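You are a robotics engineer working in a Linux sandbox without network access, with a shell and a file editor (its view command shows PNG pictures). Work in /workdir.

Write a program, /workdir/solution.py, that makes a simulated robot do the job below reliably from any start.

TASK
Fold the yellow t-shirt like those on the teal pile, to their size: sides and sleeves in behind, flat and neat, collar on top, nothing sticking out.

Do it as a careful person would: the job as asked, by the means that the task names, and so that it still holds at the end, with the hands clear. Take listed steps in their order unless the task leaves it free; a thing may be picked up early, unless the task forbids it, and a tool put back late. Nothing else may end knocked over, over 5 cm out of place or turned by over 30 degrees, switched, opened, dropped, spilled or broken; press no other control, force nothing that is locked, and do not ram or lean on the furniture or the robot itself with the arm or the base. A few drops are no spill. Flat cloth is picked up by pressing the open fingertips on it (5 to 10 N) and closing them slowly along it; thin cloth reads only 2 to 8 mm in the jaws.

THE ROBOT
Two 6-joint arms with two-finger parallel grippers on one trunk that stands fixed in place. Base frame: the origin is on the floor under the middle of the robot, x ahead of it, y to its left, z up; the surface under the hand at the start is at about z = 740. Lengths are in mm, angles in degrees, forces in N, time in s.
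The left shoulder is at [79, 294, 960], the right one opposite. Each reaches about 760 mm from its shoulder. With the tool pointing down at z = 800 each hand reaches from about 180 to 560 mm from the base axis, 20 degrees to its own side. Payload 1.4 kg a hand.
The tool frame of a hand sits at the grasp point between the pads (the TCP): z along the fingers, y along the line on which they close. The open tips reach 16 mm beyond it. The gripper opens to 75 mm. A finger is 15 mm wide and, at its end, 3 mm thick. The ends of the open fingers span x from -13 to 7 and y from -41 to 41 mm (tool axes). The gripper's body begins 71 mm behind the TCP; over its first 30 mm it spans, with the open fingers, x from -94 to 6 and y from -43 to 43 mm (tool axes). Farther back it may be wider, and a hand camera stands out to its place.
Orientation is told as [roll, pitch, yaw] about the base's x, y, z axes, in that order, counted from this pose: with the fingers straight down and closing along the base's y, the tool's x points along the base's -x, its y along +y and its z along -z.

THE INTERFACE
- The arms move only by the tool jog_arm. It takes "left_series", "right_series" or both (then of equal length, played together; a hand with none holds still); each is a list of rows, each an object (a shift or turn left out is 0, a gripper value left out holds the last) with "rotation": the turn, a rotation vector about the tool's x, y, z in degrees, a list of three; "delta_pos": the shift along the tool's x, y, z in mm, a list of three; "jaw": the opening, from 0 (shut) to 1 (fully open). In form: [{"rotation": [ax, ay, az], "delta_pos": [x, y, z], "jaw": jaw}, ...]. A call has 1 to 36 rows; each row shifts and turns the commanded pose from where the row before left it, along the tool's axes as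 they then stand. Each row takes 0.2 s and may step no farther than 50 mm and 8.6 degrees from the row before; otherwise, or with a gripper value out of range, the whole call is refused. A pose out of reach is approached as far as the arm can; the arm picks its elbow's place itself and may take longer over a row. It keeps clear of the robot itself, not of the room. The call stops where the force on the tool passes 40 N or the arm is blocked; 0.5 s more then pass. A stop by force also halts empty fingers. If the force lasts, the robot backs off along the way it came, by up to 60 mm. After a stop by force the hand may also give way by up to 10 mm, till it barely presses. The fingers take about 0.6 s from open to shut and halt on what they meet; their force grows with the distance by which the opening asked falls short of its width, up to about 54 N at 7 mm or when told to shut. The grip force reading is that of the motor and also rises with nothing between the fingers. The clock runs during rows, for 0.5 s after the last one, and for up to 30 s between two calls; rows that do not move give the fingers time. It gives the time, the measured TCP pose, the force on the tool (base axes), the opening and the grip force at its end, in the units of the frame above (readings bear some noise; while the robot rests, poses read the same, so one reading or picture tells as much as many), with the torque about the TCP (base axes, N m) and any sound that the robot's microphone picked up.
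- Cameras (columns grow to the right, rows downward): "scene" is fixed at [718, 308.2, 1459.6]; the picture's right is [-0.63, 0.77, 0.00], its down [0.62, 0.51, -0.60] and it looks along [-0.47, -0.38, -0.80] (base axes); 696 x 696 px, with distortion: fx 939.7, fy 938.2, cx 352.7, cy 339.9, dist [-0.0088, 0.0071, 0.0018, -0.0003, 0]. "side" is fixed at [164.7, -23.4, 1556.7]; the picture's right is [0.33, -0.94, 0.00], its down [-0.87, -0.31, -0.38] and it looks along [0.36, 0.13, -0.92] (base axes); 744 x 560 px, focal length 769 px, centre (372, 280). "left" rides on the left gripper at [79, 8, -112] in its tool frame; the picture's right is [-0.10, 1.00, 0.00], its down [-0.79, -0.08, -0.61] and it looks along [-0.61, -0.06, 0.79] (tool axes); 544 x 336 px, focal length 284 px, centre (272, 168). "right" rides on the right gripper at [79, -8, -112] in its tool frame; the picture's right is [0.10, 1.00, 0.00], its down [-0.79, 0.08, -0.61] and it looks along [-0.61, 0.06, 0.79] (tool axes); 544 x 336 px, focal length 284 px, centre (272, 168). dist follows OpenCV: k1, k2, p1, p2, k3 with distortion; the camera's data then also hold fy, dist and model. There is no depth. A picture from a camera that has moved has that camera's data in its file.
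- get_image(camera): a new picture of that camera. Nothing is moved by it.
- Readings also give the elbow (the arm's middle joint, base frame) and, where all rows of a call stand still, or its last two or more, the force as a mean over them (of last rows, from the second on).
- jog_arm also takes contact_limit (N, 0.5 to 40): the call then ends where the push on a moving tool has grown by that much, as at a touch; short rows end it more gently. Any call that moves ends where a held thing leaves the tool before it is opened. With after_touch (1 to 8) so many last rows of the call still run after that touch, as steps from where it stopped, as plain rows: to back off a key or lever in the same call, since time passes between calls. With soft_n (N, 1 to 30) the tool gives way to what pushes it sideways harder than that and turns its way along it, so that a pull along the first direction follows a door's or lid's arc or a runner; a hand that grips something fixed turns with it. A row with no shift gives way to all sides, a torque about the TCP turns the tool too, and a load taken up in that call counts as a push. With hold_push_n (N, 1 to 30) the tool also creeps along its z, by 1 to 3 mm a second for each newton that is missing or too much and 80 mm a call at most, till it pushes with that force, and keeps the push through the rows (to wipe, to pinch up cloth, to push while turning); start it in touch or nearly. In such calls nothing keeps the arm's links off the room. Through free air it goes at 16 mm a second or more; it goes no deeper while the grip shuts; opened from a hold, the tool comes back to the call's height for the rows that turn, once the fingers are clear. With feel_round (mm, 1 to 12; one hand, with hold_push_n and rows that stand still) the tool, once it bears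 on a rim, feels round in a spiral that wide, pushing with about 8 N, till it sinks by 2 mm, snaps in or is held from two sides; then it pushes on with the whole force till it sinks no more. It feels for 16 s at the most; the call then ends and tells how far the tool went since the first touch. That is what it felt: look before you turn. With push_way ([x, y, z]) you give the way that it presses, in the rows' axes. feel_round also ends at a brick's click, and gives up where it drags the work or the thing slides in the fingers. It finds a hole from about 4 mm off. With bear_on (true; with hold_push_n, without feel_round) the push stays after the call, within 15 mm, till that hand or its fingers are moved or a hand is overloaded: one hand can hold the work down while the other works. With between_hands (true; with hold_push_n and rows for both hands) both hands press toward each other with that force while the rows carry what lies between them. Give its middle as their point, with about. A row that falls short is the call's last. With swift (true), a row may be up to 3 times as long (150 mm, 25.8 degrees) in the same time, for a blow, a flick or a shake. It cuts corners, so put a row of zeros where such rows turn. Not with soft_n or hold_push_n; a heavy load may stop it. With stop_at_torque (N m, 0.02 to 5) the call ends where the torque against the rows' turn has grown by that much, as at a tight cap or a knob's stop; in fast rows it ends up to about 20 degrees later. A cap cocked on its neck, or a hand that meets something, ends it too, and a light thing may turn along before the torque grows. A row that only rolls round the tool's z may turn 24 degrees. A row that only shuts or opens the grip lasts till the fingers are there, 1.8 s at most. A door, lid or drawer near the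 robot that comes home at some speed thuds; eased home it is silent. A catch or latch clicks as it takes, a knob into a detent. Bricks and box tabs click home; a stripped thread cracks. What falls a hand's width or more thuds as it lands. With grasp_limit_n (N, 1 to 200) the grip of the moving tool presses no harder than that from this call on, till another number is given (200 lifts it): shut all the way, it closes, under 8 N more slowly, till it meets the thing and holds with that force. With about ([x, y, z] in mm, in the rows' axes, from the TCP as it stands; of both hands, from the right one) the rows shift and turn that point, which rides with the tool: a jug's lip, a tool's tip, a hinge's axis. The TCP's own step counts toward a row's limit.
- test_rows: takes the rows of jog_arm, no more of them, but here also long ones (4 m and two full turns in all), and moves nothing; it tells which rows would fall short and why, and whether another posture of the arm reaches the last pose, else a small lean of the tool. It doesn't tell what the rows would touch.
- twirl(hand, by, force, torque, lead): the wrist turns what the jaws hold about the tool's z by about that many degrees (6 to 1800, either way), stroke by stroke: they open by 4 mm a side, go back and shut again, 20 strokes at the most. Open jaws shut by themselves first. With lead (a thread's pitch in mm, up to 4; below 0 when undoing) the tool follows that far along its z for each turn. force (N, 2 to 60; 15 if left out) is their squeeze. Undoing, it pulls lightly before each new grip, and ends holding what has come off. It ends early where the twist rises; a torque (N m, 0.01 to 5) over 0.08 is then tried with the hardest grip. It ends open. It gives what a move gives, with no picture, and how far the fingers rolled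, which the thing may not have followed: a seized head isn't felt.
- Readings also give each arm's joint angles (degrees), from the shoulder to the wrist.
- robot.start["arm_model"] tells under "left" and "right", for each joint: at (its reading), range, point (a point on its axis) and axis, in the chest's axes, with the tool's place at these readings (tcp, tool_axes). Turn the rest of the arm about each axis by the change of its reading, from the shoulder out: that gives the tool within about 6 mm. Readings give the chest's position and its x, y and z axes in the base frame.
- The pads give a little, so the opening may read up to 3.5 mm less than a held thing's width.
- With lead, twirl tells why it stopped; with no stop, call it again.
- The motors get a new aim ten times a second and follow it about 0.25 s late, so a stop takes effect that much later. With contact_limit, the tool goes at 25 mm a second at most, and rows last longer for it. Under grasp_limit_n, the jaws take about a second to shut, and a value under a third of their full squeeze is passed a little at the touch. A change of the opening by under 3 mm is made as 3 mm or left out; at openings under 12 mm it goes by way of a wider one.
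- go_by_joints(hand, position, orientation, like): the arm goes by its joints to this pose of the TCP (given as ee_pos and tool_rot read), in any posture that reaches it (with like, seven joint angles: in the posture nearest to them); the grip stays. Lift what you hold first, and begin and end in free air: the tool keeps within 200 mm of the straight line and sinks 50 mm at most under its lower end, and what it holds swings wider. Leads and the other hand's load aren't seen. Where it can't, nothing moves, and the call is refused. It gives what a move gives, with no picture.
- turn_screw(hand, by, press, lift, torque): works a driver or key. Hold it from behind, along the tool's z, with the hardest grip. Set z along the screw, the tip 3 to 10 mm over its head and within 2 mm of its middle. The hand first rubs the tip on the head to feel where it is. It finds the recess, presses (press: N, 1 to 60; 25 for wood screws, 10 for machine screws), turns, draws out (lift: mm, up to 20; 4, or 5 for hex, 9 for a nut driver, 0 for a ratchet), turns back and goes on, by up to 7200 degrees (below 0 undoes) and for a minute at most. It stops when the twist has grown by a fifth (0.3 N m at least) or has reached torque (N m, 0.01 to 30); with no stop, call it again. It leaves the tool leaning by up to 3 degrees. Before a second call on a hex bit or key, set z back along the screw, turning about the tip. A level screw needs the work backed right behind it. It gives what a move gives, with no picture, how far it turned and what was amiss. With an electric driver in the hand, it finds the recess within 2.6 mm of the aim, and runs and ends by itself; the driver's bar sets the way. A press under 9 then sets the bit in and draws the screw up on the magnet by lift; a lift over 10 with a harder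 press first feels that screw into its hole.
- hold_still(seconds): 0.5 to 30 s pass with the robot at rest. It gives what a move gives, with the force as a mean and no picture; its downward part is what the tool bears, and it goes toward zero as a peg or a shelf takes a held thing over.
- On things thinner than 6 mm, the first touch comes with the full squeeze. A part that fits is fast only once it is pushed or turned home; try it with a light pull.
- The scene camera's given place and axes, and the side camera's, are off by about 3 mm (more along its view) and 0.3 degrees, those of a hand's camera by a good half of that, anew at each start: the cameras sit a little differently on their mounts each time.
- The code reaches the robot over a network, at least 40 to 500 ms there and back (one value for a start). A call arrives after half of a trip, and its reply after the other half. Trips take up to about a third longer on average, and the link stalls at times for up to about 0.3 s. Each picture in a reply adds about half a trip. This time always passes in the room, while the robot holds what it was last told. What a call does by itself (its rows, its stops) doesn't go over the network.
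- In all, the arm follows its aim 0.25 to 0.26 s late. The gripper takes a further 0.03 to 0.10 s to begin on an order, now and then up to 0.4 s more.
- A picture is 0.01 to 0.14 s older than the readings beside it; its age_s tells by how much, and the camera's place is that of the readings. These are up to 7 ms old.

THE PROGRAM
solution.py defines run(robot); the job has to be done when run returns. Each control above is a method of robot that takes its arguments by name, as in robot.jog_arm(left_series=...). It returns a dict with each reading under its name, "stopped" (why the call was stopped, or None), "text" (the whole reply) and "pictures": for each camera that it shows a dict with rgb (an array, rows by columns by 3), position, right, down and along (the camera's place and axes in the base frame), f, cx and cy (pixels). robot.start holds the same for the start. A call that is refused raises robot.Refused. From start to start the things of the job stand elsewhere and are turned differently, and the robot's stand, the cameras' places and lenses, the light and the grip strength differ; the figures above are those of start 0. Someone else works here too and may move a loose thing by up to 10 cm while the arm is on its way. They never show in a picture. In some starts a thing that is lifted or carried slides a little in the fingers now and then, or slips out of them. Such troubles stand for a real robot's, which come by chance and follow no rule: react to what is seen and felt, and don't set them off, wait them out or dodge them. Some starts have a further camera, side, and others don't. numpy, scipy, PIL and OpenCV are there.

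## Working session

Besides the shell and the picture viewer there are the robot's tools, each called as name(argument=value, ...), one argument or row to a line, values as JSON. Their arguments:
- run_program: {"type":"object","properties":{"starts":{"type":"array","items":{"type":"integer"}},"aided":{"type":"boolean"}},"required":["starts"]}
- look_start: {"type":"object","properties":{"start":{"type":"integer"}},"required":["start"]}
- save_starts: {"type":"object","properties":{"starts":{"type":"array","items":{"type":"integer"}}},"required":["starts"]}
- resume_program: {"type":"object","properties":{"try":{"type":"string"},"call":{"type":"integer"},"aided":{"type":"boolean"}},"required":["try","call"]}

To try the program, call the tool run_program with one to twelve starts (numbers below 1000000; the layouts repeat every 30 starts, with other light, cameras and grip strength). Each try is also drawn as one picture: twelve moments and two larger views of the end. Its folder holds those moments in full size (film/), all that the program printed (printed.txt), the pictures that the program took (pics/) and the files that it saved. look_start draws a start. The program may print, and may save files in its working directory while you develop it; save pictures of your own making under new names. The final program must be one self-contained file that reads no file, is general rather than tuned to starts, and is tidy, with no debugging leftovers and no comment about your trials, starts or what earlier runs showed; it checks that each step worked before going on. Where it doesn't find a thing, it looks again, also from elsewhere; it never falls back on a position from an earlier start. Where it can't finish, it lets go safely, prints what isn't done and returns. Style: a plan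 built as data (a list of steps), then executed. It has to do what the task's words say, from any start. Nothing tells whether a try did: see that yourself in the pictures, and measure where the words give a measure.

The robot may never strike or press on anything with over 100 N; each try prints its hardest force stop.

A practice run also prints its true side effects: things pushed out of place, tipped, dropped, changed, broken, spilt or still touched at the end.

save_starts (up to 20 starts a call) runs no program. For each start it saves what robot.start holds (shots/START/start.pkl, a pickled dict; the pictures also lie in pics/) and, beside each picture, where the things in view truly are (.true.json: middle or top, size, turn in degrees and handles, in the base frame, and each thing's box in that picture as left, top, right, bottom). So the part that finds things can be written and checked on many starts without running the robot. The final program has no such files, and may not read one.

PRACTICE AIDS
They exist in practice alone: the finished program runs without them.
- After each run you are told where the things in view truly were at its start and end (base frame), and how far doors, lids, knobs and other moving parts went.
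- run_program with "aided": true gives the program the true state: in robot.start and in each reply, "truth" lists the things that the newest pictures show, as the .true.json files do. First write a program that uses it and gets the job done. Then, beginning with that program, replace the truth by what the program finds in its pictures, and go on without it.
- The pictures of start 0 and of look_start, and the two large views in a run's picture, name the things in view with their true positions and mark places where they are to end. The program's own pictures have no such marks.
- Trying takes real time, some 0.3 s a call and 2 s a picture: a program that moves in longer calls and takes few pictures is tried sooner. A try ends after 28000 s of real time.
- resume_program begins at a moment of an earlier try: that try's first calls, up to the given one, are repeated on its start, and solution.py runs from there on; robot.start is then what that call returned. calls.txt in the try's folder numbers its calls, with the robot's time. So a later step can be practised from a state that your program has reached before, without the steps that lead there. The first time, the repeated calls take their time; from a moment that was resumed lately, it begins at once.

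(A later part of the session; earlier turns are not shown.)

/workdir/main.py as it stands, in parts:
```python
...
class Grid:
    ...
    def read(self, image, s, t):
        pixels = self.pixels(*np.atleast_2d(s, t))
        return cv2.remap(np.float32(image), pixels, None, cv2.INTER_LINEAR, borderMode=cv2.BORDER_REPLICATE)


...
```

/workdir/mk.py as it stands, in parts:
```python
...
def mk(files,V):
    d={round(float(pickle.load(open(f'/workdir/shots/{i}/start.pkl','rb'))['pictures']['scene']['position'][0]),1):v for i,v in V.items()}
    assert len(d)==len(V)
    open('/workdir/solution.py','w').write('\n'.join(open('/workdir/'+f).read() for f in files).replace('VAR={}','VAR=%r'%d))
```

```bash
cd /workdir && ls && wc -l main.py && cat main.py | sed -n 1,420p
```

```text
an.py
an2.py
armbox.py
both.sh
clr.py
clr2.py
dev.py
e1.py
e2.py
e3.py
e4.py
e5.py
e6.py
e7.py
e8.py
e9.py
fin.py
fin2.py
fitk.py
gaps.pkl
geo.py
held.py
held2.py
kin.py
lay.py
lib0.py
lib1.py
lib2.py
main.py
main_017.py
main_021.py
main_025.py
main_026.py
mk.py
montage.py
ms.py
pics
reach.py
rp.py
rp2.py
runs
shots
sidereg.py
skew.py
sm.py
solution.py
st.py
start0
t1.py
t2.py
t3.py
t4.py
tmpl.py
tops.py
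tv.py
view
vw.py
wd.py
811 main.py
"""Fold the yellow t-shirt like the teal ones: both sides in, then the collar end over.

The shirt lies on its face. On it, s runs from the hem away from the robot and t to the left of its middle
line. A hand's position is that of its fingertips. Lengths are in mm, angles in degrees, forces in N.
"""
import re
from collections import Counter, namedtuple
from contextlib import suppress
from functools import partial

import cv2
import numpy as np
from scipy.optimize import minimize
from scipy.spatial.transform import Rotation

X, Y, UP = np.eye(3)
SIGN = {"left": 1, "right": -1}
OTHER = {"left": "right", "right": "left"}
HANDS = tuple(SIGN)

TABLE = 740.0
TIP = np.array([0.0, 0.0, 16.0])  # the fingertips, from the TCP in tool axes
FULL_OPENING = 75.0
ROWS = 36  # in one call of jog_arm
NEAREST = 275.0  # x at which an upright hand still clears the trunk
LOW_ELBOW, HIGH_ELBOW = 39, 53  # least bends: to keep its reach, and to pass over the other arm's wrist

# Half the shirt's pattern (s, t): hem, armpit, cuff, shoulder, collar.
PATTERN = np.array([(0, 0), (0, 150), (229, 151), (215, 186), (295, 237), (352, 142),
                    (383, 70), (397, 50), (386, 28), (382, 0)], float)
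HEM_CORNER, CUFF = PATTERN[1], PATTERN[4] - PATTERN[3]
LENGTH = PATTERN[:, 0].max()
STAGES = [(), ("left",), ("right",), ("left", "right"), ("left", "right", "collar")]  # by the folds made
MODEL = np.array([199.0, 180.0])  # length and width of the folded teal shirts
CREASE = 84.0  # t of the side creases; they spread to the model's width in the last fold

GAP = 7.0  # between the outer fingertip and the cloth's edge before a pinch
PINCH_FORCE = 7.0
PRESS_FORCE = 4.0
PATS = [(41, 60, 5), (86, 32, 0), (128, 32, 0), (173, 45, 0)]  # s, t and outward stroke

# Where the hem's middle has to lie (x, y) for both hands to reach what they take next.
STANDS = {"right": (270, 8), "left": (266, -8), "collar": (262, 0), "packet": (285, 0)}
PILE_CLEARANCE = 36.0
TRIES = 4


class Trouble(Exception):
    """A step did not go as planned."""


class Slipped(Trouble):
    """The cloth left the fingers."""


# ---------------------------------------------------------------- geometry

def heading(degrees):
    return np.array([np.cos(np.radians(degrees)), np.sin(np.radians(degrees)), 0.0])


def turn_matrix(vector):
    return Rotation.from_rotvec(vector, degrees=True).as_matrix()


def turn_between(a, b):
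    return Rotation.from_matrix(a.T @ b).as_rotvec(degrees=True)


def from_rpy(roll, pitch, yaw):
    return Rotation.from_euler("xyz", [roll, pitch, yaw], degrees=True).as_matrix() @ np.diag([-1.0, 1.0, -1.0])


def attitude(yaw, tilt=0.0, roll=0.0):
    """Tool axes with the fingers pointing down, tilted forward and rolled to their left."""
    return Rotation.from_euler("ZXY", [yaw, roll, -tilt], degrees=True).as_matrix() @ from_rpy(0, 0, 0)


def lean(tool):
    return np.degrees(np.arccos(np.clip(-tool[2, 2], -1, 1)))


class Frame:
    """Where the shirt lies: the middle of its hem and the heading of its middle line."""

    def __init__(self, origin, angle):
        self.origin = np.array([origin[0], origin[1], TABLE])
        self.angle = float(angle)
        self.u, self.v = heading(angle), heading(angle + 90)

    def at(self, s, t, height=0.0):
        return self.origin + np.multiply.outer(s, self.u) + np.multiply.outer(t, self.v) + height * UP

    def local(self, point):
        return (point - self.origin) @ self.u, (point - self.origin) @ self.v

    def toward(self, other, part):
        return Frame(self.origin + (other.origin - self.origin) * part, self.angle + (other.angle - self.angle) * part)


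class Grid:
    """A raster over a frame, with rows along s and columns along t."""

    def __init__(self, s_from, s_to, half_width, cell):
        self.cell = cell
        self.s, self.t = np.meshgrid(np.arange(s_from, s_to + 0.1, cell),
                                     np.arange(-half_width, half_width + 0.1, cell), indexing="ij")

    def pixels(self, s, t):
        return (np.stack([t - self.t[0, 0], s - self.s[0, 0]], -1) / self.cell).astype(np.float32)

    def fill(self, polygon):
        corners = np.round(self.pixels(*polygon.T) * 16).astype(np.int32)
        return cv2.fillPoly(np.zeros(self.s.shape, np.uint8), [corners], 1, shift=4) > 0

    def read(self, image, s, t):
        pixels = self.pixels(*np.atleast_2d(s, t))
        return cv2.remap(np.float32(image), pixels, None, cv2.INTER_LINEAR, borderMode=cv2.BORDER_REPLICATE)


def outline(folded):
    """The shirt's outline (s, t) with the named folds made."""
    crease = MODEL[1] / 2 if "collar" in folded else CREASE
    shoulder = np.interp(crease, PATTERN[6:4:-1, 1], PATTERN[6:4:-1, 0])
    narrow = np.vstack([(0, 0), (0, crease), (shoulder, crease), PATTERN[6:]])
    left, right = ((narrow if side in folded else PATTERN) * (1, sign) for side, sign in SIGN.items())
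    points = np.vstack([left, right[::-1]])
    if "collar" in folded:
        points[:, 0] = np.minimum(LENGTH - points[:, 0], MODEL[0])
    return points


def thickness(folded):
    return 15.0 if "collar" in folded else 3.0 + 2.0 * len(folded)


# ---------------------------------------------------------------- arms

Pose = namedtuple("Pose", "tip tool jaw", defaults=[None, None])


def row_between(old, new):
    """The row of jog_arm that takes a hand from one pose to the next."""
    travel = new.tip - old.tip - (new.tool - old.tool) @ TIP
    row = {"delta_pos": (old.tool.T @ travel).tolist(), "rotation": turn_between(old.tool, new.tool).tolist()}
    return row if new.jaw is None else dict(row, jaw=float(new.jaw) / FULL_OPENING)


class Arm:
    """Kinematics and springiness of one arm."""
    JOINTS = [0, 1, 3, 4, 5, 6]
    STIFFNESS = np.array([70.0, 65.0, 70.0, 14.0, 10.0, 10.0])  # N m per radian

    def __init__(self, model, chest):
        self.home, self.limits, self.axes, points = (
            np.array(model[key], float)[self.JOINTS] for key in ("at", "range", "axis", "point"))
        self.points = points + chest
        self.tool = np.array(model["tool_axes"]).T
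        self.tip = np.array(model["tcp"]) + chest + self.tool @ TIP

    def forward(self, angles):
        """Fingertip, tool axes, Jacobian and joint places at these joint angles."""
        turn, shift, axes, points = np.eye(3), np.zeros(3), [], []
        for axis, point, step in zip(self.axes, self.points, turn_matrix(self.axes * (angles - self.home)[:, None])):
            axes.append(turn @ axis)
            points.append(turn @ point + shift)
            shift, turn = shift + turn @ (point - step @ point), turn @ step
        tip = turn @ self.tip + shift
        return tip, turn @ self.tool, np.hstack([np.cross(axes, tip - points), axes]).T, np.array(points)

    def inverse(self, tip, tool):
        angles, weight = self.home, np.repeat([1.0, 200.0], 3)
        for _ in range(60):
            at, axes, jacobian, _ = self.forward(angles)
            error = np.r_[tip - at, Rotation.from_matrix(tool @ axes.T).as_rotvec()] * weight
            if np.linalg.norm(error) < 0.1:
                break
            j = jacobian * weight[:, None]
            step = np.degrees(j.T @ np.linalg.solve(j @ j.T + 25 * np.eye(6), error))
            angles = np.clip(angles + step * min(1, 20 / np.abs(step).max()), *self.limits.T)
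        return angles

    def elbow_bend(self, tip, tool):
        return self.inverse(tip, tool)[2]

    def reaching(self, tip, yaw, tilt, bend=LOW_ELBOW):
        """Tool axes for this fingertip place, tilted more if the elbow would bend less than this."""
        while tilt < 45 and self.elbow_bend(tip, attitude(yaw, tilt)) < bend:
            tilt += 2
        return attitude(yaw, tilt)

    def eased(self, tip, tool):
        """These tool axes, leant a little away from the shoulder if the elbow would be too straight."""
        axis = np.cross(tip - self.points[0], UP)
        for _ in range(6):
            if self.elbow_bend(tip, tool) >= LOW_ELBOW:
                break
            tool = turn_matrix(1.5 * axis / np.linalg.norm(axis)) @ tool
        return tool

    def pressing(self, pose, force):
        """The pose to command so that the soft arm presses straight down at this pose."""
        angles = self.inverse(pose.tip, pose.tool)
        at, axes, jacobian, _ = self.forward(angles)
        sunk, sunk_axes, _, _ = self.forward(angles - np.degrees(jacobian[2] * force / 1000 / self.STIFFNESS))
        return Pose(pose.tip + sunk - at, sunk_axes @ axes.T @ pose.tool, pose.jaw)


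class Hands:
    """Moves the hands through poses in the base frame."""

    def __init__(self, robot):
        self.robot, self.reading = robot, robot.start
        chest = np.array(robot.start["chest position"])
        self.arm = {h: Arm(robot.start["arm_model"][h], chest) for h in HANDS}
        self.aim = {h: self.measured(h) for h in HANDS}
        self.parked = False

    def measured(self, hand):
        tool = from_rpy(*self.reading[hand + "_tool_rot"])
        return Pose(np.array(self.reading[hand + "_ee_pos"]) + tool @ TIP, tool, self.reading[hand + "_gripper_width"])

    def holds(self, hand):
        return 0.8 < self.measured(hand).jaw < 12

    def subdivide(self, ways, step):
        """The hands' ways from their present aims on, cut into equally many steps of one row each."""
        steps = {h: [self.aim[h]] for h in ways}
        for poses in zip(*ways.values()):
            legs = {}
            for h, pose in zip(ways, poses):
                start = steps[h][-1]
                turn = np.zeros(3) if pose.tool is None else turn_between(start.tool, pose.tool)
                legs[h] = start, pose.tip - start.tip, turn, pose.jaw
            count = 1 + int(max(max(np.linalg.norm(shift) / step, np.linalg.norm(turn) / 8.3)
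                                for _, shift, turn, _ in legs.values()))
            for h, (start, shift, turn, jaw) in legs.items():
                steps[h] += [Pose(start.tip + shift * part, start.tool @ turn_matrix(turn * part), jaw)
                             for part in np.arange(1, count + 1) / count]
        return {h: way[1:] for h, way in steps.items()}

    def jog(self, ways):
        """One call of jog_arm, with a row for each pose."""
        series = {h + "_series": list(map(row_between, [self.aim[h], *way], way)) for h, way in ways.items()}
        try:
            self.reading = self.robot.jog_arm(**series)
        except self.robot.Refused as refusal:
            raise Trouble(refusal) from refusal
        self.aim.update({h: way[-1] for h, way in ways.items()})

    def follow(self, ways, step=44):
        """Run the hands through lists of poses, passing over a few that they cannot reach."""
        self.parked, skips = False, 0
        while ways and all(ways.values()):
            ways = self.subdivide(ways, step)
            self.jog({h: way[:ROWS] for h, way in ways.items()})
            done, stopped = ROWS, self.reading["stopped"]
            if stopped:
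                self.aim.update({h: self.measured(h) for h in ways})
                raise (Slipped if "left the tool" in stopped else Trouble)(stopped)
            short = dict(re.findall(r"(left|right) hand out of reach.*?row (\d+)", self.reading["text"]))
            if short:
                done, skips = min(map(int, short.values())), skips + 1
                self.aim.update({h: self.measured(h) if h in short else way[done - 1] for h, way in ways.items()})
                if skips > 3 or all(len(way) <= done for way in ways.values()):
                    if max(np.linalg.norm(way[-1].tip - self.aim[h].tip) for h, way in ways.items()) > 30:
                        raise Trouble("a hand could not reach its place")
                    return
            ways = {h: way[done:] for h, way in ways.items()}

    def move(self, poses, step=44):
        self.follow({h: [pose] for h, pose in poses.items()}, step)

    def approach(self, poses, rise, sideways):
        """Come down to these poses from above and from each hand's own side."""
        self.follow({h: [pose._replace(tip=pose.tip + rise * UP + sideways * SIGN[h] * Y), pose]
                     for h, pose in poses.items()})

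    def set_jaws(self, hands, opening):
        self.move({h: self.aim[h]._replace(jaw=opening) for h in hands})

    def touch(self, poses):
        """Set the fingertips lightly down at these poses; returns where they came to rest."""
        self.move({h: Pose(np.r_[pose.tip[:2], TABLE - 2 + lean(pose.tool) / 4], pose.tool)
                   for h, pose in poses.items()}, step=12)
        return {h: Pose(self.measured(h).tip - 2 * UP, pose.tool) for h, pose in poses.items()}

    def park(self):
        """Lift the hands and take them out to the sides, clear of the table and the cameras' view."""
        rest = {h: Pose(np.array([270.0, sign * 480, 930]), attitude(sign * 30)) for h, sign in SIGN.items()}
        for _ in range(4):
            if self.parked:
                return
            lift = {h: (UP + 0.4 * sign * Y) * max(0, TABLE + 100 - self.aim[h].tip[2]) for h, sign in SIGN.items()}
            with suppress(Trouble):
                self.follow({h: [Pose(self.aim[h].tip + lift[h]), rest[h]] for h in HANDS})
            astray = [h for h in HANDS if np.linalg.norm(self.measured(h).tip - rest[h].tip) > 9
                      or np.linalg.norm(turn_between(self.measured(h).tool, rest[h].tool)) > 2]
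            self.aim.update({h: self.measured(h) for h in astray})
            self.parked = not astray

    def let_go(self):
        with suppress(Trouble):
            self.set_jaws(HANDS, 30)
        self.park()

    def links(self):
        """Capsules (end, end, radius) that enclose the arms."""
        for h in HANDS:
            tip, tool, _, joints = self.arm[h].forward(np.array(self.reading[h + "_joint angles"])[Arm.JOINTS])
            chain = list(joints) + [tip - 100 * tool[:, 2]]
            yield from ((a, b, 65) for a, b in zip(chain, chain[1:]))
            yield chain[-1], tip, 45
            yield tip + tool @ (-10, -70, -100), tip + tool @ (-10, 70, -100), 45
            yield tip + tool @ (110, 0, -130), tip + tool @ (-70, 0, -100), 50


# ---------------------------------------------------------------- seeing

class View:
    """One picture as evidence for each cloth: 1 where it shows, -1 where not, 0 where hidden."""

    def __init__(self, picture):
        self.picture = picture
        self.axes = np.column_stack([picture[axis] for axis in ("right", "down", "along")])
        red, green, blue = np.moveaxis(cv2.GaussianBlur(picture["rgb"].astype(np.float32), (0, 0), 0.7), -1, 0)
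        total = red + green + blue + 25
        self.maps = {"yellow": np.clip(((np.minimum(red, 1.35 * green) - blue) / total - 0.22) / 0.08, -1, 1),
                     "teal": np.clip(((np.minimum(green, 1.35 * blue) - red) / total - 0.08) / 0.03, -1, 1)}
        self.hidden = np.zeros(total.shape, np.uint8)

    def project(self, points):
        p = self.picture
        x, y, depth = np.moveaxis((points - p["position"]) @ self.axes, -1, 0)
        x, y = np.clip([x, y] / np.maximum(depth, 1.0), -2, 2)
        k1, k2, p1, p2, k3 = p["dist"] if p.get("dist") is not None else np.zeros(5)
        r2 = x * x + y * y
        k = 1 + r2 * (k1 + r2 * (k2 + r2 * k3))
        x, y = x * k + 2 * p1 * x * y + p2 * (r2 + 2 * x * x), y * k + p1 * (r2 + 2 * y * y) + 2 * p2 * x * y
        return np.stack([p["f"] * x + p["cx"], p.get("fy", p["f"]) * y + p["cy"]], -1).astype(np.float32), depth

    def sample(self, colour, points):
        pixels, _ = self.project(points)
        hidden = cv2.remap(self.hidden, pixels, None, cv2.INTER_NEAREST, borderValue=1)
        told = cv2.remap(self.maps[colour], pixels, None, cv2.INTER_LINEAR, borderMode=cv2.BORDER_REPLICATE)
        return told * (1 - hidden)

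    def hide_links(self, links):
        p = self.picture
        rows, columns = np.indices(self.hidden.shape)[:, 2::4, 2::4]
        rays = np.stack([columns - p["cx"], rows - p["cy"], np.full(rows.shape, p["f"])], -1) @ self.axes.T
        rays /= np.linalg.norm(rays, axis=-1, keepdims=True)
        blocked = np.zeros(rows.shape, np.uint8)
        for a, b, radius in links:
            balls = np.linspace(a, b, 12) - p["position"]
            blocked |= np.any(np.maximum(rays @ balls.T, 0) ** 2 > np.sum(balls ** 2, 1) - radius ** 2, -1)
        self.hidden = cv2.resize(blocked, self.hidden.shape[::-1], interpolation=cv2.INTER_NEAREST)
        self.hidden[self.maps["yellow"] > 0.9] = 0
        return self

    def hide_gripper(self, pose):
        finger = np.array([(9, -2, 2), (9, 5, 2), (-15, -2, 2), (-15, 5, 2),
                           (9, -2, -75), (9, 34, -75), (-50, -2, -75), (-50, 34, -75)]) + pose.jaw / 2 * Y
        body = np.array([(x, y, -82) for x in (6, -94) for y in (-60, 60)])
        for corners in (finger, finger * (1, -1, 1), body):
            pixels, _ = self.project(pose.tip + corners @ pose.tool.T)
            cv2.fillConvexPoly(self.hidden, cv2.convexHull(pixels.astype(np.int32)), 1)
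        return self

    def align(self, guesses):
        """Turn this camera by the few degrees that make it agree best with one of these guesses at the shirt."""
        axes = self.axes

        def discord(turn, points, known):
            self.axes = turn_matrix(turn) @ axes
            return turn @ turn + np.maximum(-known * self.sample("yellow", points), 0).sum()

        fits = []
        for shirt in guesses:
            known = cv2.GaussianBlur(np.float32(shirt.shape) * 2 - 1, (0, 0), 6)
            fits.append(minimize(discord, np.zeros(3), (shirt.points[::4, ::4], known[::4, ::4]), "Powell",
                                 bounds=[(-8, 8)] * 3, options={"xtol": 0.05, "ftol": 0.01}))
        self.axes = turn_matrix(min(fits, key=lambda fit: fit.fun).x) @ axes


def evidence(views, colour, points):
    """What the first of the views that sees each point tells about it."""
    told = np.zeros(points.shape[:-1], np.float32)
    for view in views:
        told = np.where(told == 0, view.sample(colour, points), told)
    return told


def fit_outline(views, folded, guess, cell, reach, turns):
    """The frame near the guess in which the outline with these folds best explains the yellow, and its score."""
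    inner, outer = Grid(-24, 420, 264, cell), Grid(-24 - reach, 420 + reach, 264 + reach, cell)
    corners = outline(folded)
    template = cv2.GaussianBlur(np.float32(inner.fill(corners)), (0, 0), 4 / cell)
    middle, fits = corners[:, 0].max() / 2, []
    for angle in guess.angle + turns:
        frame = Frame(guess.at(middle, 0) - middle * heading(angle), angle)
        told = evidence(views, "yellow", frame.at(outer.s, outer.t, thickness(folded)))
        scores = cv2.matchTemplate(told, template, cv2.TM_CCORR)
        shift = np.array(np.unravel_index(scores.argmax(), scores.shape)) * cell - reach
        fits.append((scores.max(), Frame(frame.at(*shift), angle)))
    return max(fits, key=lambda fit: fit[0])


class Shirt:
    """The shirt as the views show it: its frame, its folds and its shape, filled in by the pattern where hidden."""
    GRID = Grid(-70, 460, 300, 1.0)

    def __init__(self, views, stages=STAGES):
        fits = {folded: fit_outline(views, folded, Frame((270, 0), 0), 6.0, 300, np.arange(-45, 46, 5))
                for folded in stages}
        self.folded = max(fits, key=lambda folded: fits[folded][0])
        _, rough = fit_outline(views, self.folded, fits[self.folded][1], 2.0, 16, np.arange(-4, 5))
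        _, self.frame = fit_outline(views, self.folded, rough, 1.0, 3, np.arange(-2, 3) / 3)
        self.points = self.frame.at(self.GRID.s, self.GRID.t, thickness(self.folded))
        told, expected = evidence(views, "yellow", self.points), self.GRID.fill(outline(self.folded))
```

```bash
cd /workdir && sed -n 420,900p main.py
```

```text
        told, expected = evidence(views, "yellow", self.points), self.GRID.fill(outline(self.folded))
        cloth = cv2.morphologyEx(np.uint8(np.where(told == 0, expected, told > 0)), cv2.MORPH_OPEN, np.ones((3, 3)))
        _, parts = cv2.connectedComponents(cloth)
        self.shape = parts == np.bincount(parts[expected], minlength=2)[1:].argmax() + 1
        self.in_view, self.seen = np.mean(told[expected] != 0), np.mean(told[expected] > 0)
        self.likeness = np.sum(self.shape & expected) / np.sum(self.shape | expected)

    def edge(self, side, s_from, s_to):
        """How far the cloth reaches to one side between these distances from the hem."""
        band = self.shape & (self.GRID.s >= s_from) & (self.GRID.s <= s_to)
        return np.max(SIGN[side] * self.GRID.t[band], initial=0)

    def farthest(self, along, across):
        """The point (s, t) of the cloth that lies farthest in a direction."""
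        s, t = self.GRID.s[self.shape], self.GRID.t[self.shape]
        far = np.argsort(s * along + t * across)[-20:]
        return np.array([s[far].mean(), t[far].mean()])

    def size(self):
        return np.array([np.ptp(self.GRID.s[self.shape]), np.ptp(self.GRID.t[self.shape])])

    def covers(self, points):
        return self.GRID.read(self.shape, *self.frame.local(points))

    def rim(self, near, outward):
        """The cloth's edge, sought close to this point along this direction."""
        ray = near + np.arange(-30, 21.0)[:, None] * outward
        return ray[np.flatnonzero(self.covers(ray) > 0.5).max(initial=0)]


class Job:
    """The robot and what it knows."""
    ROOM = Grid(100, 900, 700, 4.0)

    def __init__(self, robot):
        self.robot, self.hands = robot, Hands(robot)
        self.cameras = [name for name in ("side", "scene") if name in robot.start["pictures"]]
        self.shirt, self.teal = None, np.zeros(self.ROOM.s.shape)
        self.close_up = self.patted = False

    def view(self, camera):
        view = View(self.robot.get_image(camera=camera)["pictures"][camera])
        if camera in HANDS:
            return view.hide_gripper(self.hands.measured(camera))
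        return view.hide_links(self.hands.links())

    def look(self):
        """Find the shirt and the pile. Where the fixed cameras show too little, the hands look from above."""
        self.hands.park()
        views = [self.view(name) for name in self.cameras]
        self.shirt = Shirt(views)
        for h, sign in SIGN.items():
            if self.close_up or self.shirt.in_view < 0.93 or self.shirt.seen < 0.6:
                with suppress(Trouble):
                    self.hands.move({h: Pose(np.array([430.0, sign * 240, 990]), attitude(-sign * 85), FULL_OPENING)})
                view = self.view(h)
                self.hands.park()
                if self.shirt.seen > 0.2:
                    view.align(Shirt(views, [folded]) for folded in STAGES)
                views.append(view)
                self.shirt = Shirt(views)
        teal = evidence(views, "teal", Frame((0, 0), 0).at(self.ROOM.s, self.ROOM.t, 25))
        self.teal = np.where(teal == 0, self.teal, teal)
        self.close_up = False

    def confirm(self):
        """Make sure that the shirt has not been moved since the last look."""
        yellow = self.view(self.cameras[0]).sample("yellow", self.shirt.points) > 0.9
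        outside = cv2.distanceTransform(np.uint8(~self.shirt.shape), cv2.DIST_L2, 3)
        if np.sum(yellow & (outside > 7) & (outside < 40)) > 600:
            raise Trouble("the shirt has been moved")

    def room_to_pile(self, points):
        pile = cv2.morphologyEx(np.uint8(self.teal > 0), cv2.MORPH_OPEN, np.ones((5, 5)))
        distance = np.minimum(cv2.distanceTransform(1 - pile, cv2.DIST_L2, 5), 250) * self.ROOM.cell
        return self.ROOM.read(distance, points[:, 0], points[:, 1]).min()

    def true_offset(self, hand):
        """How far the fingertips truly are from where they read, by the cloth's edge in the hand's camera.

        The more the hand leans, the more its camera grazes the table and the less it tells of distance.
        """
        pose, view = self.hands.measured(hand), self.view(hand)
        tilt = lean(pose.tool)
        here = Frame(pose.tip, np.degrees(np.arctan2(-pose.tool[1, 0], -pose.tool[0, 0])))
        near, wide, shifts = Grid(-70, 45, 55, 1.0), Grid(-100, 75, 97, 1.0), Grid(-30, 30, 42, 1.0)
        told = view.sample("yellow", here.at(near.s, near.t, 4 + tilt / 8))
        told *= np.exp(-((near.s + 0.7 * tilt) ** 2 + near.t ** 2) / (2 * 25.0 ** 2))
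        known = cv2.GaussianBlur(2 * self.shirt.covers(here.at(wide.s, wide.t)) - 1, (0, 0), 1.5)
        fit = cv2.matchTemplate(known, told, cv2.TM_CCORR) / (np.abs(told).sum() + 1)
        best = np.argmax(fit - 4e-5 * (shifts.s ** 2 + shifts.t ** 2))
        if fit.flat[best] < 0.65:
            raise Trouble("the shirt is not where it was seen")
        return shifts.s.flat[best] / (1 + (tilt / 24) ** 2) * here.u + shifts.t.flat[best] * here.v


# ---------------------------------------------------------------- handling cloth

class Grasp(namedtuple("Grasp", "edge outward inset stance")):
    """A pinch astride the cloth's edge, the inner fingertip inset that far; stance gives tool axes for a place."""

    @property
    def middle(self):
        return self.edge + self.outward * (GAP - self.inset) / 2

    @property
    def opening(self):
        return self.inset + GAP

    def above(self, shift):
        tool = self.stance(self.middle)
        return Pose(self.middle + shift + 0.4 * lean(tool) * UP, tool, self.opening)


def set_down(job, grasps):
    """Set the open fingertips astride the cloth's edge, guided by the hands' cameras.

    Returns the poses at which they rest, as read, and how far they truly are from there.
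    """
    hands = job.hands
    hover = {h: g.above(17 * UP) for h, g in grasps.items()}
    hands.approach(hover, 25, 0)
    job.confirm()
    offset = {h: job.true_offset(h) for h in grasps}
    for _ in range(3):
        aims = {}
        for h, g in grasps.items():
            x, y, _ = hands.aim[h].tip + g.middle - offset[h] - hands.measured(h).tip
            tip = np.array([max(x, NEAREST), y, TABLE])
            aims[h] = Pose(np.r_[tip[:2], hover[h].tip[2]], g.stance(tip))
        hands.follow({h: [Pose(np.r_[hands.aim[h].tip[:2], aim.tip[2]]), aim] for h, aim in aims.items()})
        rest = hands.touch(aims)
        offset = {h: job.true_offset(h) for h in grasps}
        miss = {h: (rest[h].tip + offset[h] - g.middle) * (X + Y) for h, g in grasps.items()}
        if all(abs(miss[h] @ g.outward) < 4.5 and np.linalg.norm(miss[h]) < 10 for h, g in grasps.items()):
            break
    return rest, offset


def gathering(arm, rest, grasp):
    """The way of a hand that presses on gently and shuts so that its inner fingertip stays where it is."""
    way = [arm.pressing(rest, part * PINCH_FORCE) for part in (0.1, 0.25, 0.45, 0.7, 1)]
    for jaw in np.r_[np.linspace(grasp.opening, 0, 11), 0]:
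        tip = rest.tip - grasp.outward * (grasp.opening - max(jaw, 5)) / 2
        way.append(arm.pressing(Pose(tip, rest.tool, jaw), PINCH_FORCE))
    return way


def pinch(job, grasps):
    """Pinch up the cloth's edge with each hand; one that stays empty tries again a little deeper.

    Returns the poses of the shut fingertips, as read, and how far they truly are from there.
    """
    hands, offsets, empty = job.hands, {}, grasps
    hands.move({h: g.above(120 * UP + 90 * SIGN[h] * Y) for h, g in grasps.items()})
    for _ in range(3):
        rest, offset = set_down(job, empty)
        offsets.update(offset)
        with suppress(Slipped):
            hands.follow({h: gathering(hands.arm[h], rest[h], g) for h, g in empty.items()})
        hands.follow({h: [Pose(hands.measured(h).tip - UP, rest[h].tool, 0)] * 2 for h in empty})
        empty = {h: g._replace(inset=g.inset + 7) for h, g in grasps.items() if not hands.holds(h)}
        if not empty:
            return {h: Pose(hands.measured(h).tip, hands.aim[h].tool) for h in grasps}, offsets
        hands.follow({h: [Pose(hands.aim[h].tip + 8 * UP, jaw=20), Pose(hands.aim[h].tip + 30 * UP)] for h in empty})
    raise Trouble("the pinch missed the cloth")


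def arch(outward, radius, part, height, squareness):
    """The shift along an arch that takes a pinch over a fold line this far away; height is a share of that."""
    cos, sin = np.cos(np.pi * part), np.sin(np.pi * part)
    scale = radius * (abs(cos) ** squareness + abs(sin) ** squareness) ** (-1 / squareness)
    return outward * (scale * cos - radius) + UP * height * scale * sin


def carry(hands, ways, over):
    """Carry the pinched cloth along the ways. If it slips before this share of them, lay it back for a new try."""
    try:
        hands.follow(ways, step=30)
    except Slipped:
        hand, way = next(iter(ways.items()))
        reached = np.argmin([np.linalg.norm(pose.tip - hands.aim[hand].tip) for pose in way])
        if reached < over * len(way):
            hands.follow({h: [pose._replace(tip=pose.tip + 5 * UP) for pose in way[reached::-1]]
                          for h, way in ways.items()}, step=30)
            raise
        hands.follow({h: way[reached:] for h, way in ways.items()}, step=30)


def lay_down(hands, strokes, opening):
    """Open the fingers and draw them off by these shifts, so that the pinched tucks unroll."""
    hands.set_jaws(strokes, opening)
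    hands.follow({h: [Pose(hands.aim[h].tip + stroke + rise * (UP + 0.3 * SIGN[h] * Y)) for rise in (0, 37)]
                  for h, stroke in strokes.items()}, step=20)


def sticking_out(shirt, side):
    """The hands that have something to turn in on this side: its own the sleeve, the other the hem corner."""
    bands = {side: (180, LENGTH, CREASE + 55), OTHER[side]: (0, 60, CREASE + 35)}
    return [h for h, (s_from, s_to, limit) in bands.items() if shirt.edge(side, s_from, s_to) > limit]


def fold_side(job, side):
    """Turn one side in over the back, with one hand at the cuff and the other at the hem corner."""
    hands, shirt, frame, sign, helper = job.hands, job.shirt, job.shirt.frame, SIGN[side], OTHER[side]
    outward = sign * frame.v
    slant = sign * np.degrees(np.arctan2(CUFF[1], CUFF[0]))
    along_sleeve = heading(frame.angle + slant + sign * 90)
    cuff = shirt.rim(frame.at(*shirt.farthest(0.2, sign) - 0.22 * CUFF * (1, sign)), along_sleeve)
    hem = shirt.rim(frame.at(20, sign * HEM_CORNER[1]), outward)
    at_cuff = partial(hands.arm[side].reaching, yaw=frame.angle + slant, tilt=10, bend=HIGH_ELBOW)
    at_hem = partial(hands.arm[helper].eased, tool=attitude(frame.angle))
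    grasps = {side: Grasp(cuff, along_sleeve, 32, at_cuff), helper: Grasp(hem, outward, 33, at_hem)}
    shut, offset = pinch(job, {h: grasps[h] for h in sticking_out(shirt, side) or HANDS})

    ways = {}
    for h, pose in shut.items():
        s, line, landing = (320, CREASE + 10, 22 * UP + 8 * frame.u) if h == side else (30, CREASE + 8, 16 * UP)
        if helper in shirt.folded:
            line += np.clip(CREASE - shirt.edge(helper, s, s), -6, 6)
        radius = sign * frame.local(pose.tip + offset[h])[1] - line
        ways[h] = [pose]
        for part in np.arange(1, 13) / 12:
            tip = pose.tip + arch(outward, radius, part, 0.7, 1) + part * (landing + offset[h] / 2)
            if h == side:
                tilt = np.interp(part, (0, 1), (lean(pose.tool), 26))
                tool = hands.arm[h].reaching(tip, frame.angle + slant * np.cos(np.pi * part), tilt)
            else:
                tool = attitude(frame.angle, 0, sign * 35 * part)
            ways[h].append(Pose(tip, tool))
    carry(hands, ways, over=0.45)
    inward = {side: heading(frame.angle - slant - sign * 90), helper: -outward}
    lay_down(hands, {h: 30 * inward[h] + 8 * UP for h in shut}, 22)


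def fold_collar(job):
    """Roll the shoulders over onto the hem, low enough for the sleeves to stay in. The collar's front comes up."""
    hands, shirt, frame = job.hands, job.shirt, job.shirt.frame
    first_yaw, last_yaw, grasps = 55, 120, {}
    for h, sign in SIGN.items():
        corner = frame.at(*shirt.farthest(0.55, 0.83 * sign))
        stance = partial(hands.arm[h].reaching, yaw=frame.angle - sign * first_yaw, tilt=32)
        grasps[h] = Grasp(corner, heading(frame.angle + sign * (90 - first_yaw)), 36, stance)
    shut, offset = pinch(job, grasps)

    line, ways = shirt.farthest(1, 0)[0] / 2 - 3, {}
    for h, pose in shut.items():
        radius, sign = frame.local(pose.tip + offset[h] / 3)[0] - line, SIGN[h]
        ways[h] = [pose]
        for part in np.arange(1, 17) / 16:
            turned = (1 - np.cos(np.pi * part)) / 2
            tip = pose.tip + arch(frame.u, radius, part, 0.3, 3) + part * 30 * UP
            yaw, tilt = (np.interp(turned, (0, 1), ends) for ends in ((first_yaw, last_yaw), (lean(pose.tool), 30)))
            tool = attitude(frame.angle - sign * yaw, tilt, sign * 20 * turned)
            ways[h].append(Pose(tip + 4 * turned * sign * frame.v, tool))
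    carry(hands, ways, over=0.7)
    lay_down(hands, {h: 22 * heading(frame.angle + sign * 135) + 12 * UP for h, sign in SIGN.items()}, 26)


def pat(job):
    """Smooth the packet's shoulders outward and press it flat with the fingertips, up to the fold."""
    hands, frame = job.hands, job.shirt.frame

    def pose(hand, s, t, height):
        return Pose(frame.at(s, SIGN[hand] * t, height), attitude(-SIGN[hand] * 75, 32), 26)

    hands.approach({h: pose(h, *PATS[0][:2], 62) for h in HANDS}, 50, 90)
    job.confirm()
    for s, t, stroke in PATS:
        track = [(t, 55, 0)] + [(t, 24 - 12 * part, part) for part in (0, 0.25, 0.5, 0.75, 1)]
        track += [(t + stroke * part, 12, 1) for part in (0.5, 1, 1)] + [(t + stroke, 55, 0)]
        hands.follow({h: [hands.arm[h].pressing(pose(h, s, across, height), part * PRESS_FORCE)
                          for across, height, part in track] for h in HANDS}, step=20)
    job.patted = True


def slide(job, goal):
    """Press on the shirt with both hands and slide it until its frame is the goal.

    Cloth that is pushed buckles, so each hand presses toward the end that leads on its side.
    """
    hands, frame, folded = job.hands, job.shirt.frame, job.shirt.folded
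    middle, spots = outline(folded)[:, 0].max() / 2 + 6, {}
    for h, sign in SIGN.items():
        t = sign * (50 if "collar" in folded else 62 if h in folded else 105)
        way = goal.at(middle, t) - frame.at(middle, t)
        spots[h] = min(middle * (1 + 0.49 * way @ frame.u / max(np.linalg.norm(way), 10)), 560 - frame.origin[0]), t

    def poses(part, height):
        now = frame.toward(goal, part)
        return {h: Pose(now.at(*spots[h], height[h]), attitude(now.angle - SIGN[h] * 45, 28), 36) for h in HANDS}

    above = poses(0, dict.fromkeys(HANDS, 40 + thickness(folded)))
    hands.approach(above, 70, 60)
    job.confirm()
    height = {h: pose.tip[2] - TABLE for h, pose in hands.touch(above).items()}
    distance = max(np.linalg.norm(goal.at(*spot) - frame.at(*spot)) for spot in spots.values())
    overshoot = 0.05 + 8 / max(distance, 10)
    track = [poses(part, height) for part in np.r_[np.linspace(0, 1, int(distance / 10) + 2), 1 + overshoot]]
    hands.follow({h: [hands.arm[h].pressing(point[h], PRESS_FORCE) for point in track] for h in HANDS}, step=15)
    hands.follow({h: [Pose(hands.measured(h).tip + rise * UP, track[-1][h].tool) for rise in (0, 30)]
                  for h in HANDS}, step=15)


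# ---------------------------------------------------------------- the steps and their checks

def work_place(job, stand):
    """The frame for the shirt that comes nearest to a stand and keeps clear of the pile."""
    corners = outline(job.shirt.folded)
    rim = np.linspace(corners, np.roll(corners, 1, 0), 12).reshape(-1, 2)
    x, y = STANDS[stand]
    places = [Frame((x, y + aside), 0) for aside in sorted(range(-150, 151, 5), key=abs)]
    return max(places, key=lambda place: min(job.room_to_pile(place.at(*rim.T)), PILE_CLEARANCE))


def place(job, stand):
    slide(job, work_place(job, stand))


def is_placed(job, stand):
    frame = job.shirt.frame
    x, y, _ = frame.origin - work_place(job, stand).origin
    if stand == "packet":
        return x > -20
    leeway = 16 if stand in SIGN else 34
    return stand in job.shirt.folded or (abs(x) < 11 and abs(y) < leeway and abs(frame.angle) < 4)


def look_closer(job):
    job.close_up = True


def is_found(job):
    return job.shirt.seen > 0.5 and job.shirt.likeness > 0.6


def is_collar_folded(job):
    return "collar" in job.shirt.folded


def is_side_folded(job, side):
    return is_collar_folded(job) or (side in job.shirt.folded and not sticking_out(job.shirt, side))


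def is_patted(job):
    return job.patted


def is_like_model(job):
    return is_collar_folded(job) and job.shirt.likeness > 0.8 and np.all(np.abs(job.shirt.size() / MODEL - 1) < 0.15)


# ---------------------------------------------------------------- the plan

Step = namedtuple("Step", "name act done needed", defaults=[True])


def placing(name, stand):
    return Step(name, partial(place, stand=stand), partial(is_placed, stand=stand), needed=False)


PLAN = [
    Step("find the shirt", look_closer, is_found),
    placing("lay the shirt ready for its right side", "right"),
    Step("fold the right side in", partial(fold_side, side="right"), partial(is_side_folded, side="right")),
    placing("lay the shirt ready for its left side", "left"),
    Step("fold the left side in", partial(fold_side, side="left"), partial(is_side_folded, side="left")),
    placing("lay the shirt ready for the last fold", "collar"),
    Step("fold the collar end over", fold_collar, is_collar_folded),
    placing("move the packet clear of the table's edge", "packet"),
    Step("pat the packet flat", pat, is_patted),
    Step("have the packet at the teal ones' size and shape", look_closer, is_like_model),
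]


def run(robot):
    """Look, take the first step of the plan that the shirt shows to be open, and look again."""
    job, tries = Job(robot), Counter()
    job.look()
    while open_steps := [step for step in PLAN if (step.needed or tries[step] < TRIES) and not step.done(job)]:
        step = open_steps[0]
        if tries[step] == TRIES:
            print("Not done:", "; ".join(step.name for step in open_steps if step.needed))
            return
        tries[step] += 1
        try:
            step.act(job)
        except Trouble as trouble:
            print(f"Could not {step.name}: {trouble}")
            job.hands.let_go()
        job.look()
    print("The shirt is folded to about {:.0f} x {:.0f} mm.".format(*job.shirt.size()))
```

```bash
cd /workdir && cat dev.py mk.py wd.py fin.py skew.py; ls runs | tail -30
```

```text
# ---- dev only
import time as _time, pickle as _pickle, sys as _sys, traceback as _tb
_LOG=open('log.txt','w'); VAR={}; K={}
def print(*a): _LOG.write(' '.join(map(str,a))+'\n'); _LOG.flush()
def _r(v,n=0): return np.round(np.asarray(v,float),n).tolist()
class _Proxy:
    def __init__(s,r): s.r=r; s.start=r.start; s.n=0; s.t0=_time.time(); s.Refused=r.Refused; s.job=None; s.rec=[]
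    def jog_arm(s,**k):
        r=s.r.jog_arm(**k); s.n+=1; f=_sys._getframe(1)
        while f.f_code.co_name in('follow','move','jog','approach','set_jaws'): f=f.f_back
        for h in HANDS:
            if h+'_series' in k:
                tool=from_rpy(*r[h+'_tool_rot'])
                print(f"[{s.n} {_time.time()-s.t0:.0f}s t={r['time']:.1f}] {f.f_code.co_name}:{f.f_lineno} {h[0]} cmd={_r(_sys._getframe(1).f_locals['ways'][h][-1].tip)} tip={_r(r[h+'_ee_pos']+tool@TIP,1)} rot={_r(r[h+'_tool_rot'])} F={_r(r[h+'_wrist_force'])} w={r[h+'_gripper_width']} g={r[h+'_grip_force']}")
        for l in r['text'].split('\n'):
            if 'out of reach' in l or 'sound' in l or 'heard' in l: print('  !!',l)
        if r['stopped']: print('  !!',r['stopped'])
        s.rec.append((s.n,f.f_code.co_name,{a:v for a,v in r.items() if a not in('pictures','truth','text')})); _pickle.dump(s.rec,open('rec.pkl','wb'))
        return r
    def get_image(s,camera):
        r=s.r.get_image(camera=camera); s.n+=1
        if camera=='side':
            for t in r.get('truth') or [None]:
                if t is None: print('[0] SIDEPIC')
                elif 'yellow' in t['name']: print(f"[{s.n}] TRUTH top",t['top_z'],'c',t['centre'],t['own_corners'],t['neck'])
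        return r
    def __getattr__(s,a): return getattr(s.r,a)
def _wrap(owner,name,after):
    f=getattr(owner,name) if owner else globals()[name]
    def g(*a,**k):
        out=f(*a,**k); after(out,*a,**k); return out
    setattr(owner,name,g) if owner else globals().__setitem__(name,g)
_looks=[0]
def _looked(out,job,*a,**k):
    s=job.shirt; st=(20,120,220,300,350) if 'collar' not in s.folded else (183,138,88,38)
    if K.get('noside'): job.robot.get_image(camera='side')
    print(f'[{job.robot.n}] LOOK',s.folded,_r(s.frame.origin[:2]),round(s.frame.angle,1),'seen %.2f like %.3f'%(s.seen,s.likeness),'L',[int(s.edge('left',x,x)) for x in st],'R',[int(s.edge('right',x,x)) for x in st],'s',round(s.farthest(-1,0)[0]),round(s.farthest(1,0)[0]),'rect',_r(s.size()))
    _looks[0]+=1
    if _looks[0] in K.get('shove',{}):
        d=np.r_[K['shove'][_looks[0]],0]; s.frame=Frame(s.frame.origin+d,s.frame.angle); s.points=s.points+d; print('SHOVED')
_wrap(Job,'look',_looked)
def _inited(out,job,robot):
    robot.job=job
    if K.get('noside'): job.cameras=['scene']
_wrap(Job,'__init__',_inited)
_wrap(Job,'true_offset',lambda out,job,hand,*a,**k:print(f'[{job.robot.n}] OFFSET',hand,0,_r(out[:2]),'tip',_r(job.hands.measured(hand).tip)))
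_wrap(None,'slide',lambda out,job,goal:print('SLID to',_r(goal.origin[:2]),goal.angle))
_wrap(None,'pinch',lambda out,job,g:print('PINCHED',[(h,job.hands.reading[h+'_gripper_width'],job.hands.reading[h+'_grip_force']) for h in g]))
_carry=carry; _n=[0]
def carry(hands,ways,over):
    _n[0]+=1
    if _n[0] in K.get('slip',{}):
        h,part=K['slip'][_n[0]]
        def once(w,step):
            del hands.follow
            hands.follow({a:b[:int(len(b)*part)+1] for a,b in w.items()},step); hands.set_jaws([h],25)
            print('INJECTED'); raise Slipped('injected')
        hands.follow=once
    _carry(hands,ways,over)
_run=run
def run(robot):
    v=VAR.get(round(float(robot.start['pictures']['scene']['position'][0]),1),{}); K.update(v); globals().update({a:b for a,b in v.items() if a.isupper()}); print('VAR',v or None)
    try: _run(_Proxy(robot))
    except Exception: print(_tb.format_exc()); raise
import pickle,sys
def mk(files,V):
    d={round(float(pickle.load(open(f'/workdir/shots/{i}/start.pkl','rb'))['pictures']['scene']['position'][0]),1):v for i,v in V.items()}
    assert len(d)==len(V)
    open('/workdir/solution.py','w').write('\n'.join(open('/workdir/'+f).read() for f in files).replace('VAR={}','VAR=%r'%d))
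import sys,glob,re,os,pickle,numpy as np,cv2
import main
from main import *
from vw import load
def prof(f,stage,o,a):
    v=[View(load(f))]; fo=('left','right','collar') if 'c' in stage else ('left','right')
    fr=Frame(o,a); g=Grid(-40,430,150,1.0); m=np.uint8(v[0].sample('yellow',fr.at(g.s,g.t,thickness(fo)+(3 if 'c' in stage else 0)))>0)
    m=cv2.morphologyEx(m,cv2.MORPH_OPEN,np.ones((3,3))); n,lab=cv2.connectedComponents(m); m=lab==lab[140,150]
    w=m.sum(1); t=g.t[m]; s=g.s[m]
    return w,t.max()-t.min()+1,s.max()-s.min()+1,m.sum()
for run in sys.argv[1:]:
  R=[]
  for r in sorted(glob.glob('runs/'+run+'*'),key=lambda r:int(re.search(r'start(\d+)',r)[1])):
    c=0; L=[]; tops=[]
    for l in open(r+'/log.txt'):
        if l.startswith('VAR'): v=l.strip()[4:].replace(' ','').replace("'",'')
        c+='TRUTH' in l or 'SIDEPIC' in l
        if 'TRUTH' in l: top=int(float(l.split()[3])); tv=[float(x) for x in re.findall(r'-?\d+\.?\d*',l.split('TRUTH')[1])]
        m=re.search(r'LOOK \((.*?)\) (\[.*?\]) (\S+)',l)
        if m: L.append((''.join(x.strip(" '")[:1] for x in m[1].split(',')),c,eval(m[2]),float(m[3]),top if 'top' in dir() else 0))
    fs=sorted(glob.glob(r+'/pics/*side.png')); a=[x for x in L if x[0]=='lr']; b=[x for x in L if x[0]=='lrc']
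    if not a or not b: print(r,'-'); continue
    P=[prof(fs[x[1]],x[0],x[2],x[3]) for x in (a[-1],b[0],b[-1])]
    w0=P[0][0][40+np.array([30,130,230,290,335])]; w1=P[1][0][238-np.array([25,70,110,150])]; w2=P[2][0][238-np.array([25,70,110,150])]
    print(f"{r[5:].replace('_start',' '):7} lr{w0} t{a[-1][4]-740} c{w1} {P[1][1]:.0f}x{P[1][2]:.0f} t{b[0][4]-740} p{w2} {P[2][1]:.0f}x{P[2][2]:.0f} t{b[-1][4]-740} d{P[1][0].max()-w0[2:].mean():.0f} cuffs{tv[11]-tv[2]:.0f},{tv[2]-tv[14]:.0f} hem{(tv[4]+tv[7])/2:.0f} neck{tv[16]:.0f}",v[:60] if v!='None' and not os.environ.get('NOV') else '')
import sys,glob,re,numpy as np,cv2
from ms import tile
# last fixed picture of every run
rs=sorted(glob.glob('runs/'+sys.argv[1]+'*'),key=lambda r:int(re.search(r'start(\d+)',r)[1])); w=int(sys.argv[2]) if len(sys.argv)>2 else 300
T=[tile(sorted(glob.glob(r+'/pics/*side.png'))[-1],w,(215,505,-145,145),()) for r in rs]
while len(T)%6: T.append(T[0]*0)
cv2.imwrite('view/z.png',np.vstack([np.hstack(T[i:i+6]) for i in range(0,len(T),6)])[:,:,::-1])
import re,glob,sys,numpy as np
R=[];N=[]
for d in sorted(glob.glob('/workdir/runs/'+sys.argv[1]+'_*')):
    T=None;prev=None;off={};pin={};land={};cmd={}
    for l in open(d+'/log.txt'):
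        m=re.search(r'TRUTH top (\S+) c (\[.*?\]) (\[\[.*\]\]) (\[.*\])',l)
        if m: T=(np.array(eval(m[3])),np.array(eval(m[4])))
        m=re.search(r'OFFSET (\w+) \S+ (\[.*?\])',l)
        if m: off[m[1][0]]=np.array(eval(m[2]))
        m=re.search(r'\] (\w+):\d+ (\w) cmd=(\[.*?\]) tip=(\[.*?\])',l)
        if m and m[1]=='pinch': pin[m[2]]=np.array(eval(m[4]))
        if m and m[1] in('carry','fold_collar'): land[m[2]]=np.array(eval(m[4]))
        m=re.search(r'LOOK \((.*?)\) (\[.*?\]) (\S+)',l)
        if m:
            st=''.join(x.strip(" '")[:1] for x in m[1].split(','))
            if st=='lrc' and prev and prev[0]=='lr' and T:
                a,b=prev[1],T; h0,h1=a[0][:2,:2],b[0][:2,:2]
                ang=lambda h:np.degrees(np.arctan2(*(h[1]-h[0])[::-1]))-90
                th=np.radians(prev[2]); u=np.array([np.cos(th),np.sin(th)]); v=np.array([-u[1],u[0]])
                fa=(float(m[3])+90)%180-90
                D=lambda q,w:(q['l'][:2]-q['r'][:2])@w; S=lambda q,w:(q['l'][:2]+q['r'][:2])@w/2
                o=np.array(prev[3])
                R.append([ang(h1)-ang(h0),fa-prev[2],D(pin,u),D(off,u),D(land,u),D(off,v),S(off,v),S(off,u),pin['l'][2]-pin['r'][2],land['l'][2]-land['r'][2],(h1.mean(0)-h0.mean(0))@v,(b[1][:2]-a[1][:2])@v,S(pin,v)-o@v,S(land,v)-o@v,(h1.mean(0)-h0.mean(0))@u,(b[1][:2]-h0.mean(0))@u,(b[1][:2]-h1.mean(0))@u,S(pin,u)-o@u,S(land,u)-o@u,S(land,u)-h0.mean(0)@u,(a[1][:2]-h0.mean(0))@u,(h0.mean(0)-o)@u]); N.append(d[14:])
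            prev=(st,T,float(m[3]),eval(m[2]))
R=np.array(R); names='turn fturn dpin doff dland doffv soffv soffu dzpin dzland hemv neckv spinv slandv hemu neck0 neck1 spinu slandu slandh len camerr'.split(); C=dict(zip(names,R.T))
ok=(abs(C['doff'])<20)&(abs(C['turn'])<15); print(len(R),ok.sum())
def reg(y,xs):
    A=np.column_stack([C[x][ok] for x in xs]+[np.ones(ok.sum())]); Y=C[y][ok]; c,*_=np.linalg.lstsq(A,Y,rcond=None); r=Y-A@c
    se=np.sqrt(np.diag(np.linalg.inv(A.T@A))*r.var())
    print(y,'sd %.2f -> %.2f:'%(Y.std(),r.std()),', '.join('%s %.2f±%.2f'%t for t in zip(xs+['1'],c,se)))
if __name__=='__main__':
    print({k:round(C[k][ok].std(),1) for k in names})
    for y in('turn','fturn'):
        reg(y,['dpin','doff']); reg(y,['dland']); reg(y,['dpin','doff','dland']); reg(y,['dpin','doff','soffv','dzpin'])
    reg('dland',['dpin','doff']); reg('neckv',['soffv','spinv','doff','dpin']); reg('hemv',['soffv','doff','dpin']); reg('hemu',['soffu'])
025_start25
025_start27
025_start28
025_start39
025_start4
025_start5
026_start0
026_start1
026_start10
026_start12
026_start16
026_start19
026_start2
026_start21
026_start6
026_start7
026_start8
026_start9
029_start0
029_start11
029_start13
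029_start16
029_start20
029_start22
029_start24
029_start25
029_start26
029_start29
029_start3
029_start5
```

```bash
cd /workdir && python3 -c "
from mk import mk
mk(['main.py','dev.py'],{11:{},14:{},5:{},25:{},9:{},21:{},4:{},6:{},16:{},0:{},29:{},20:{'slip':{2:('left',0.55)}}})
" && python3 -m pyflakes main.py; awk 'length>120' main.py | wc -l; python3 -c "import ast;ast.parse(open('solution.py').read())"
```

```text
0
python3.13: No module named pyflakes
```

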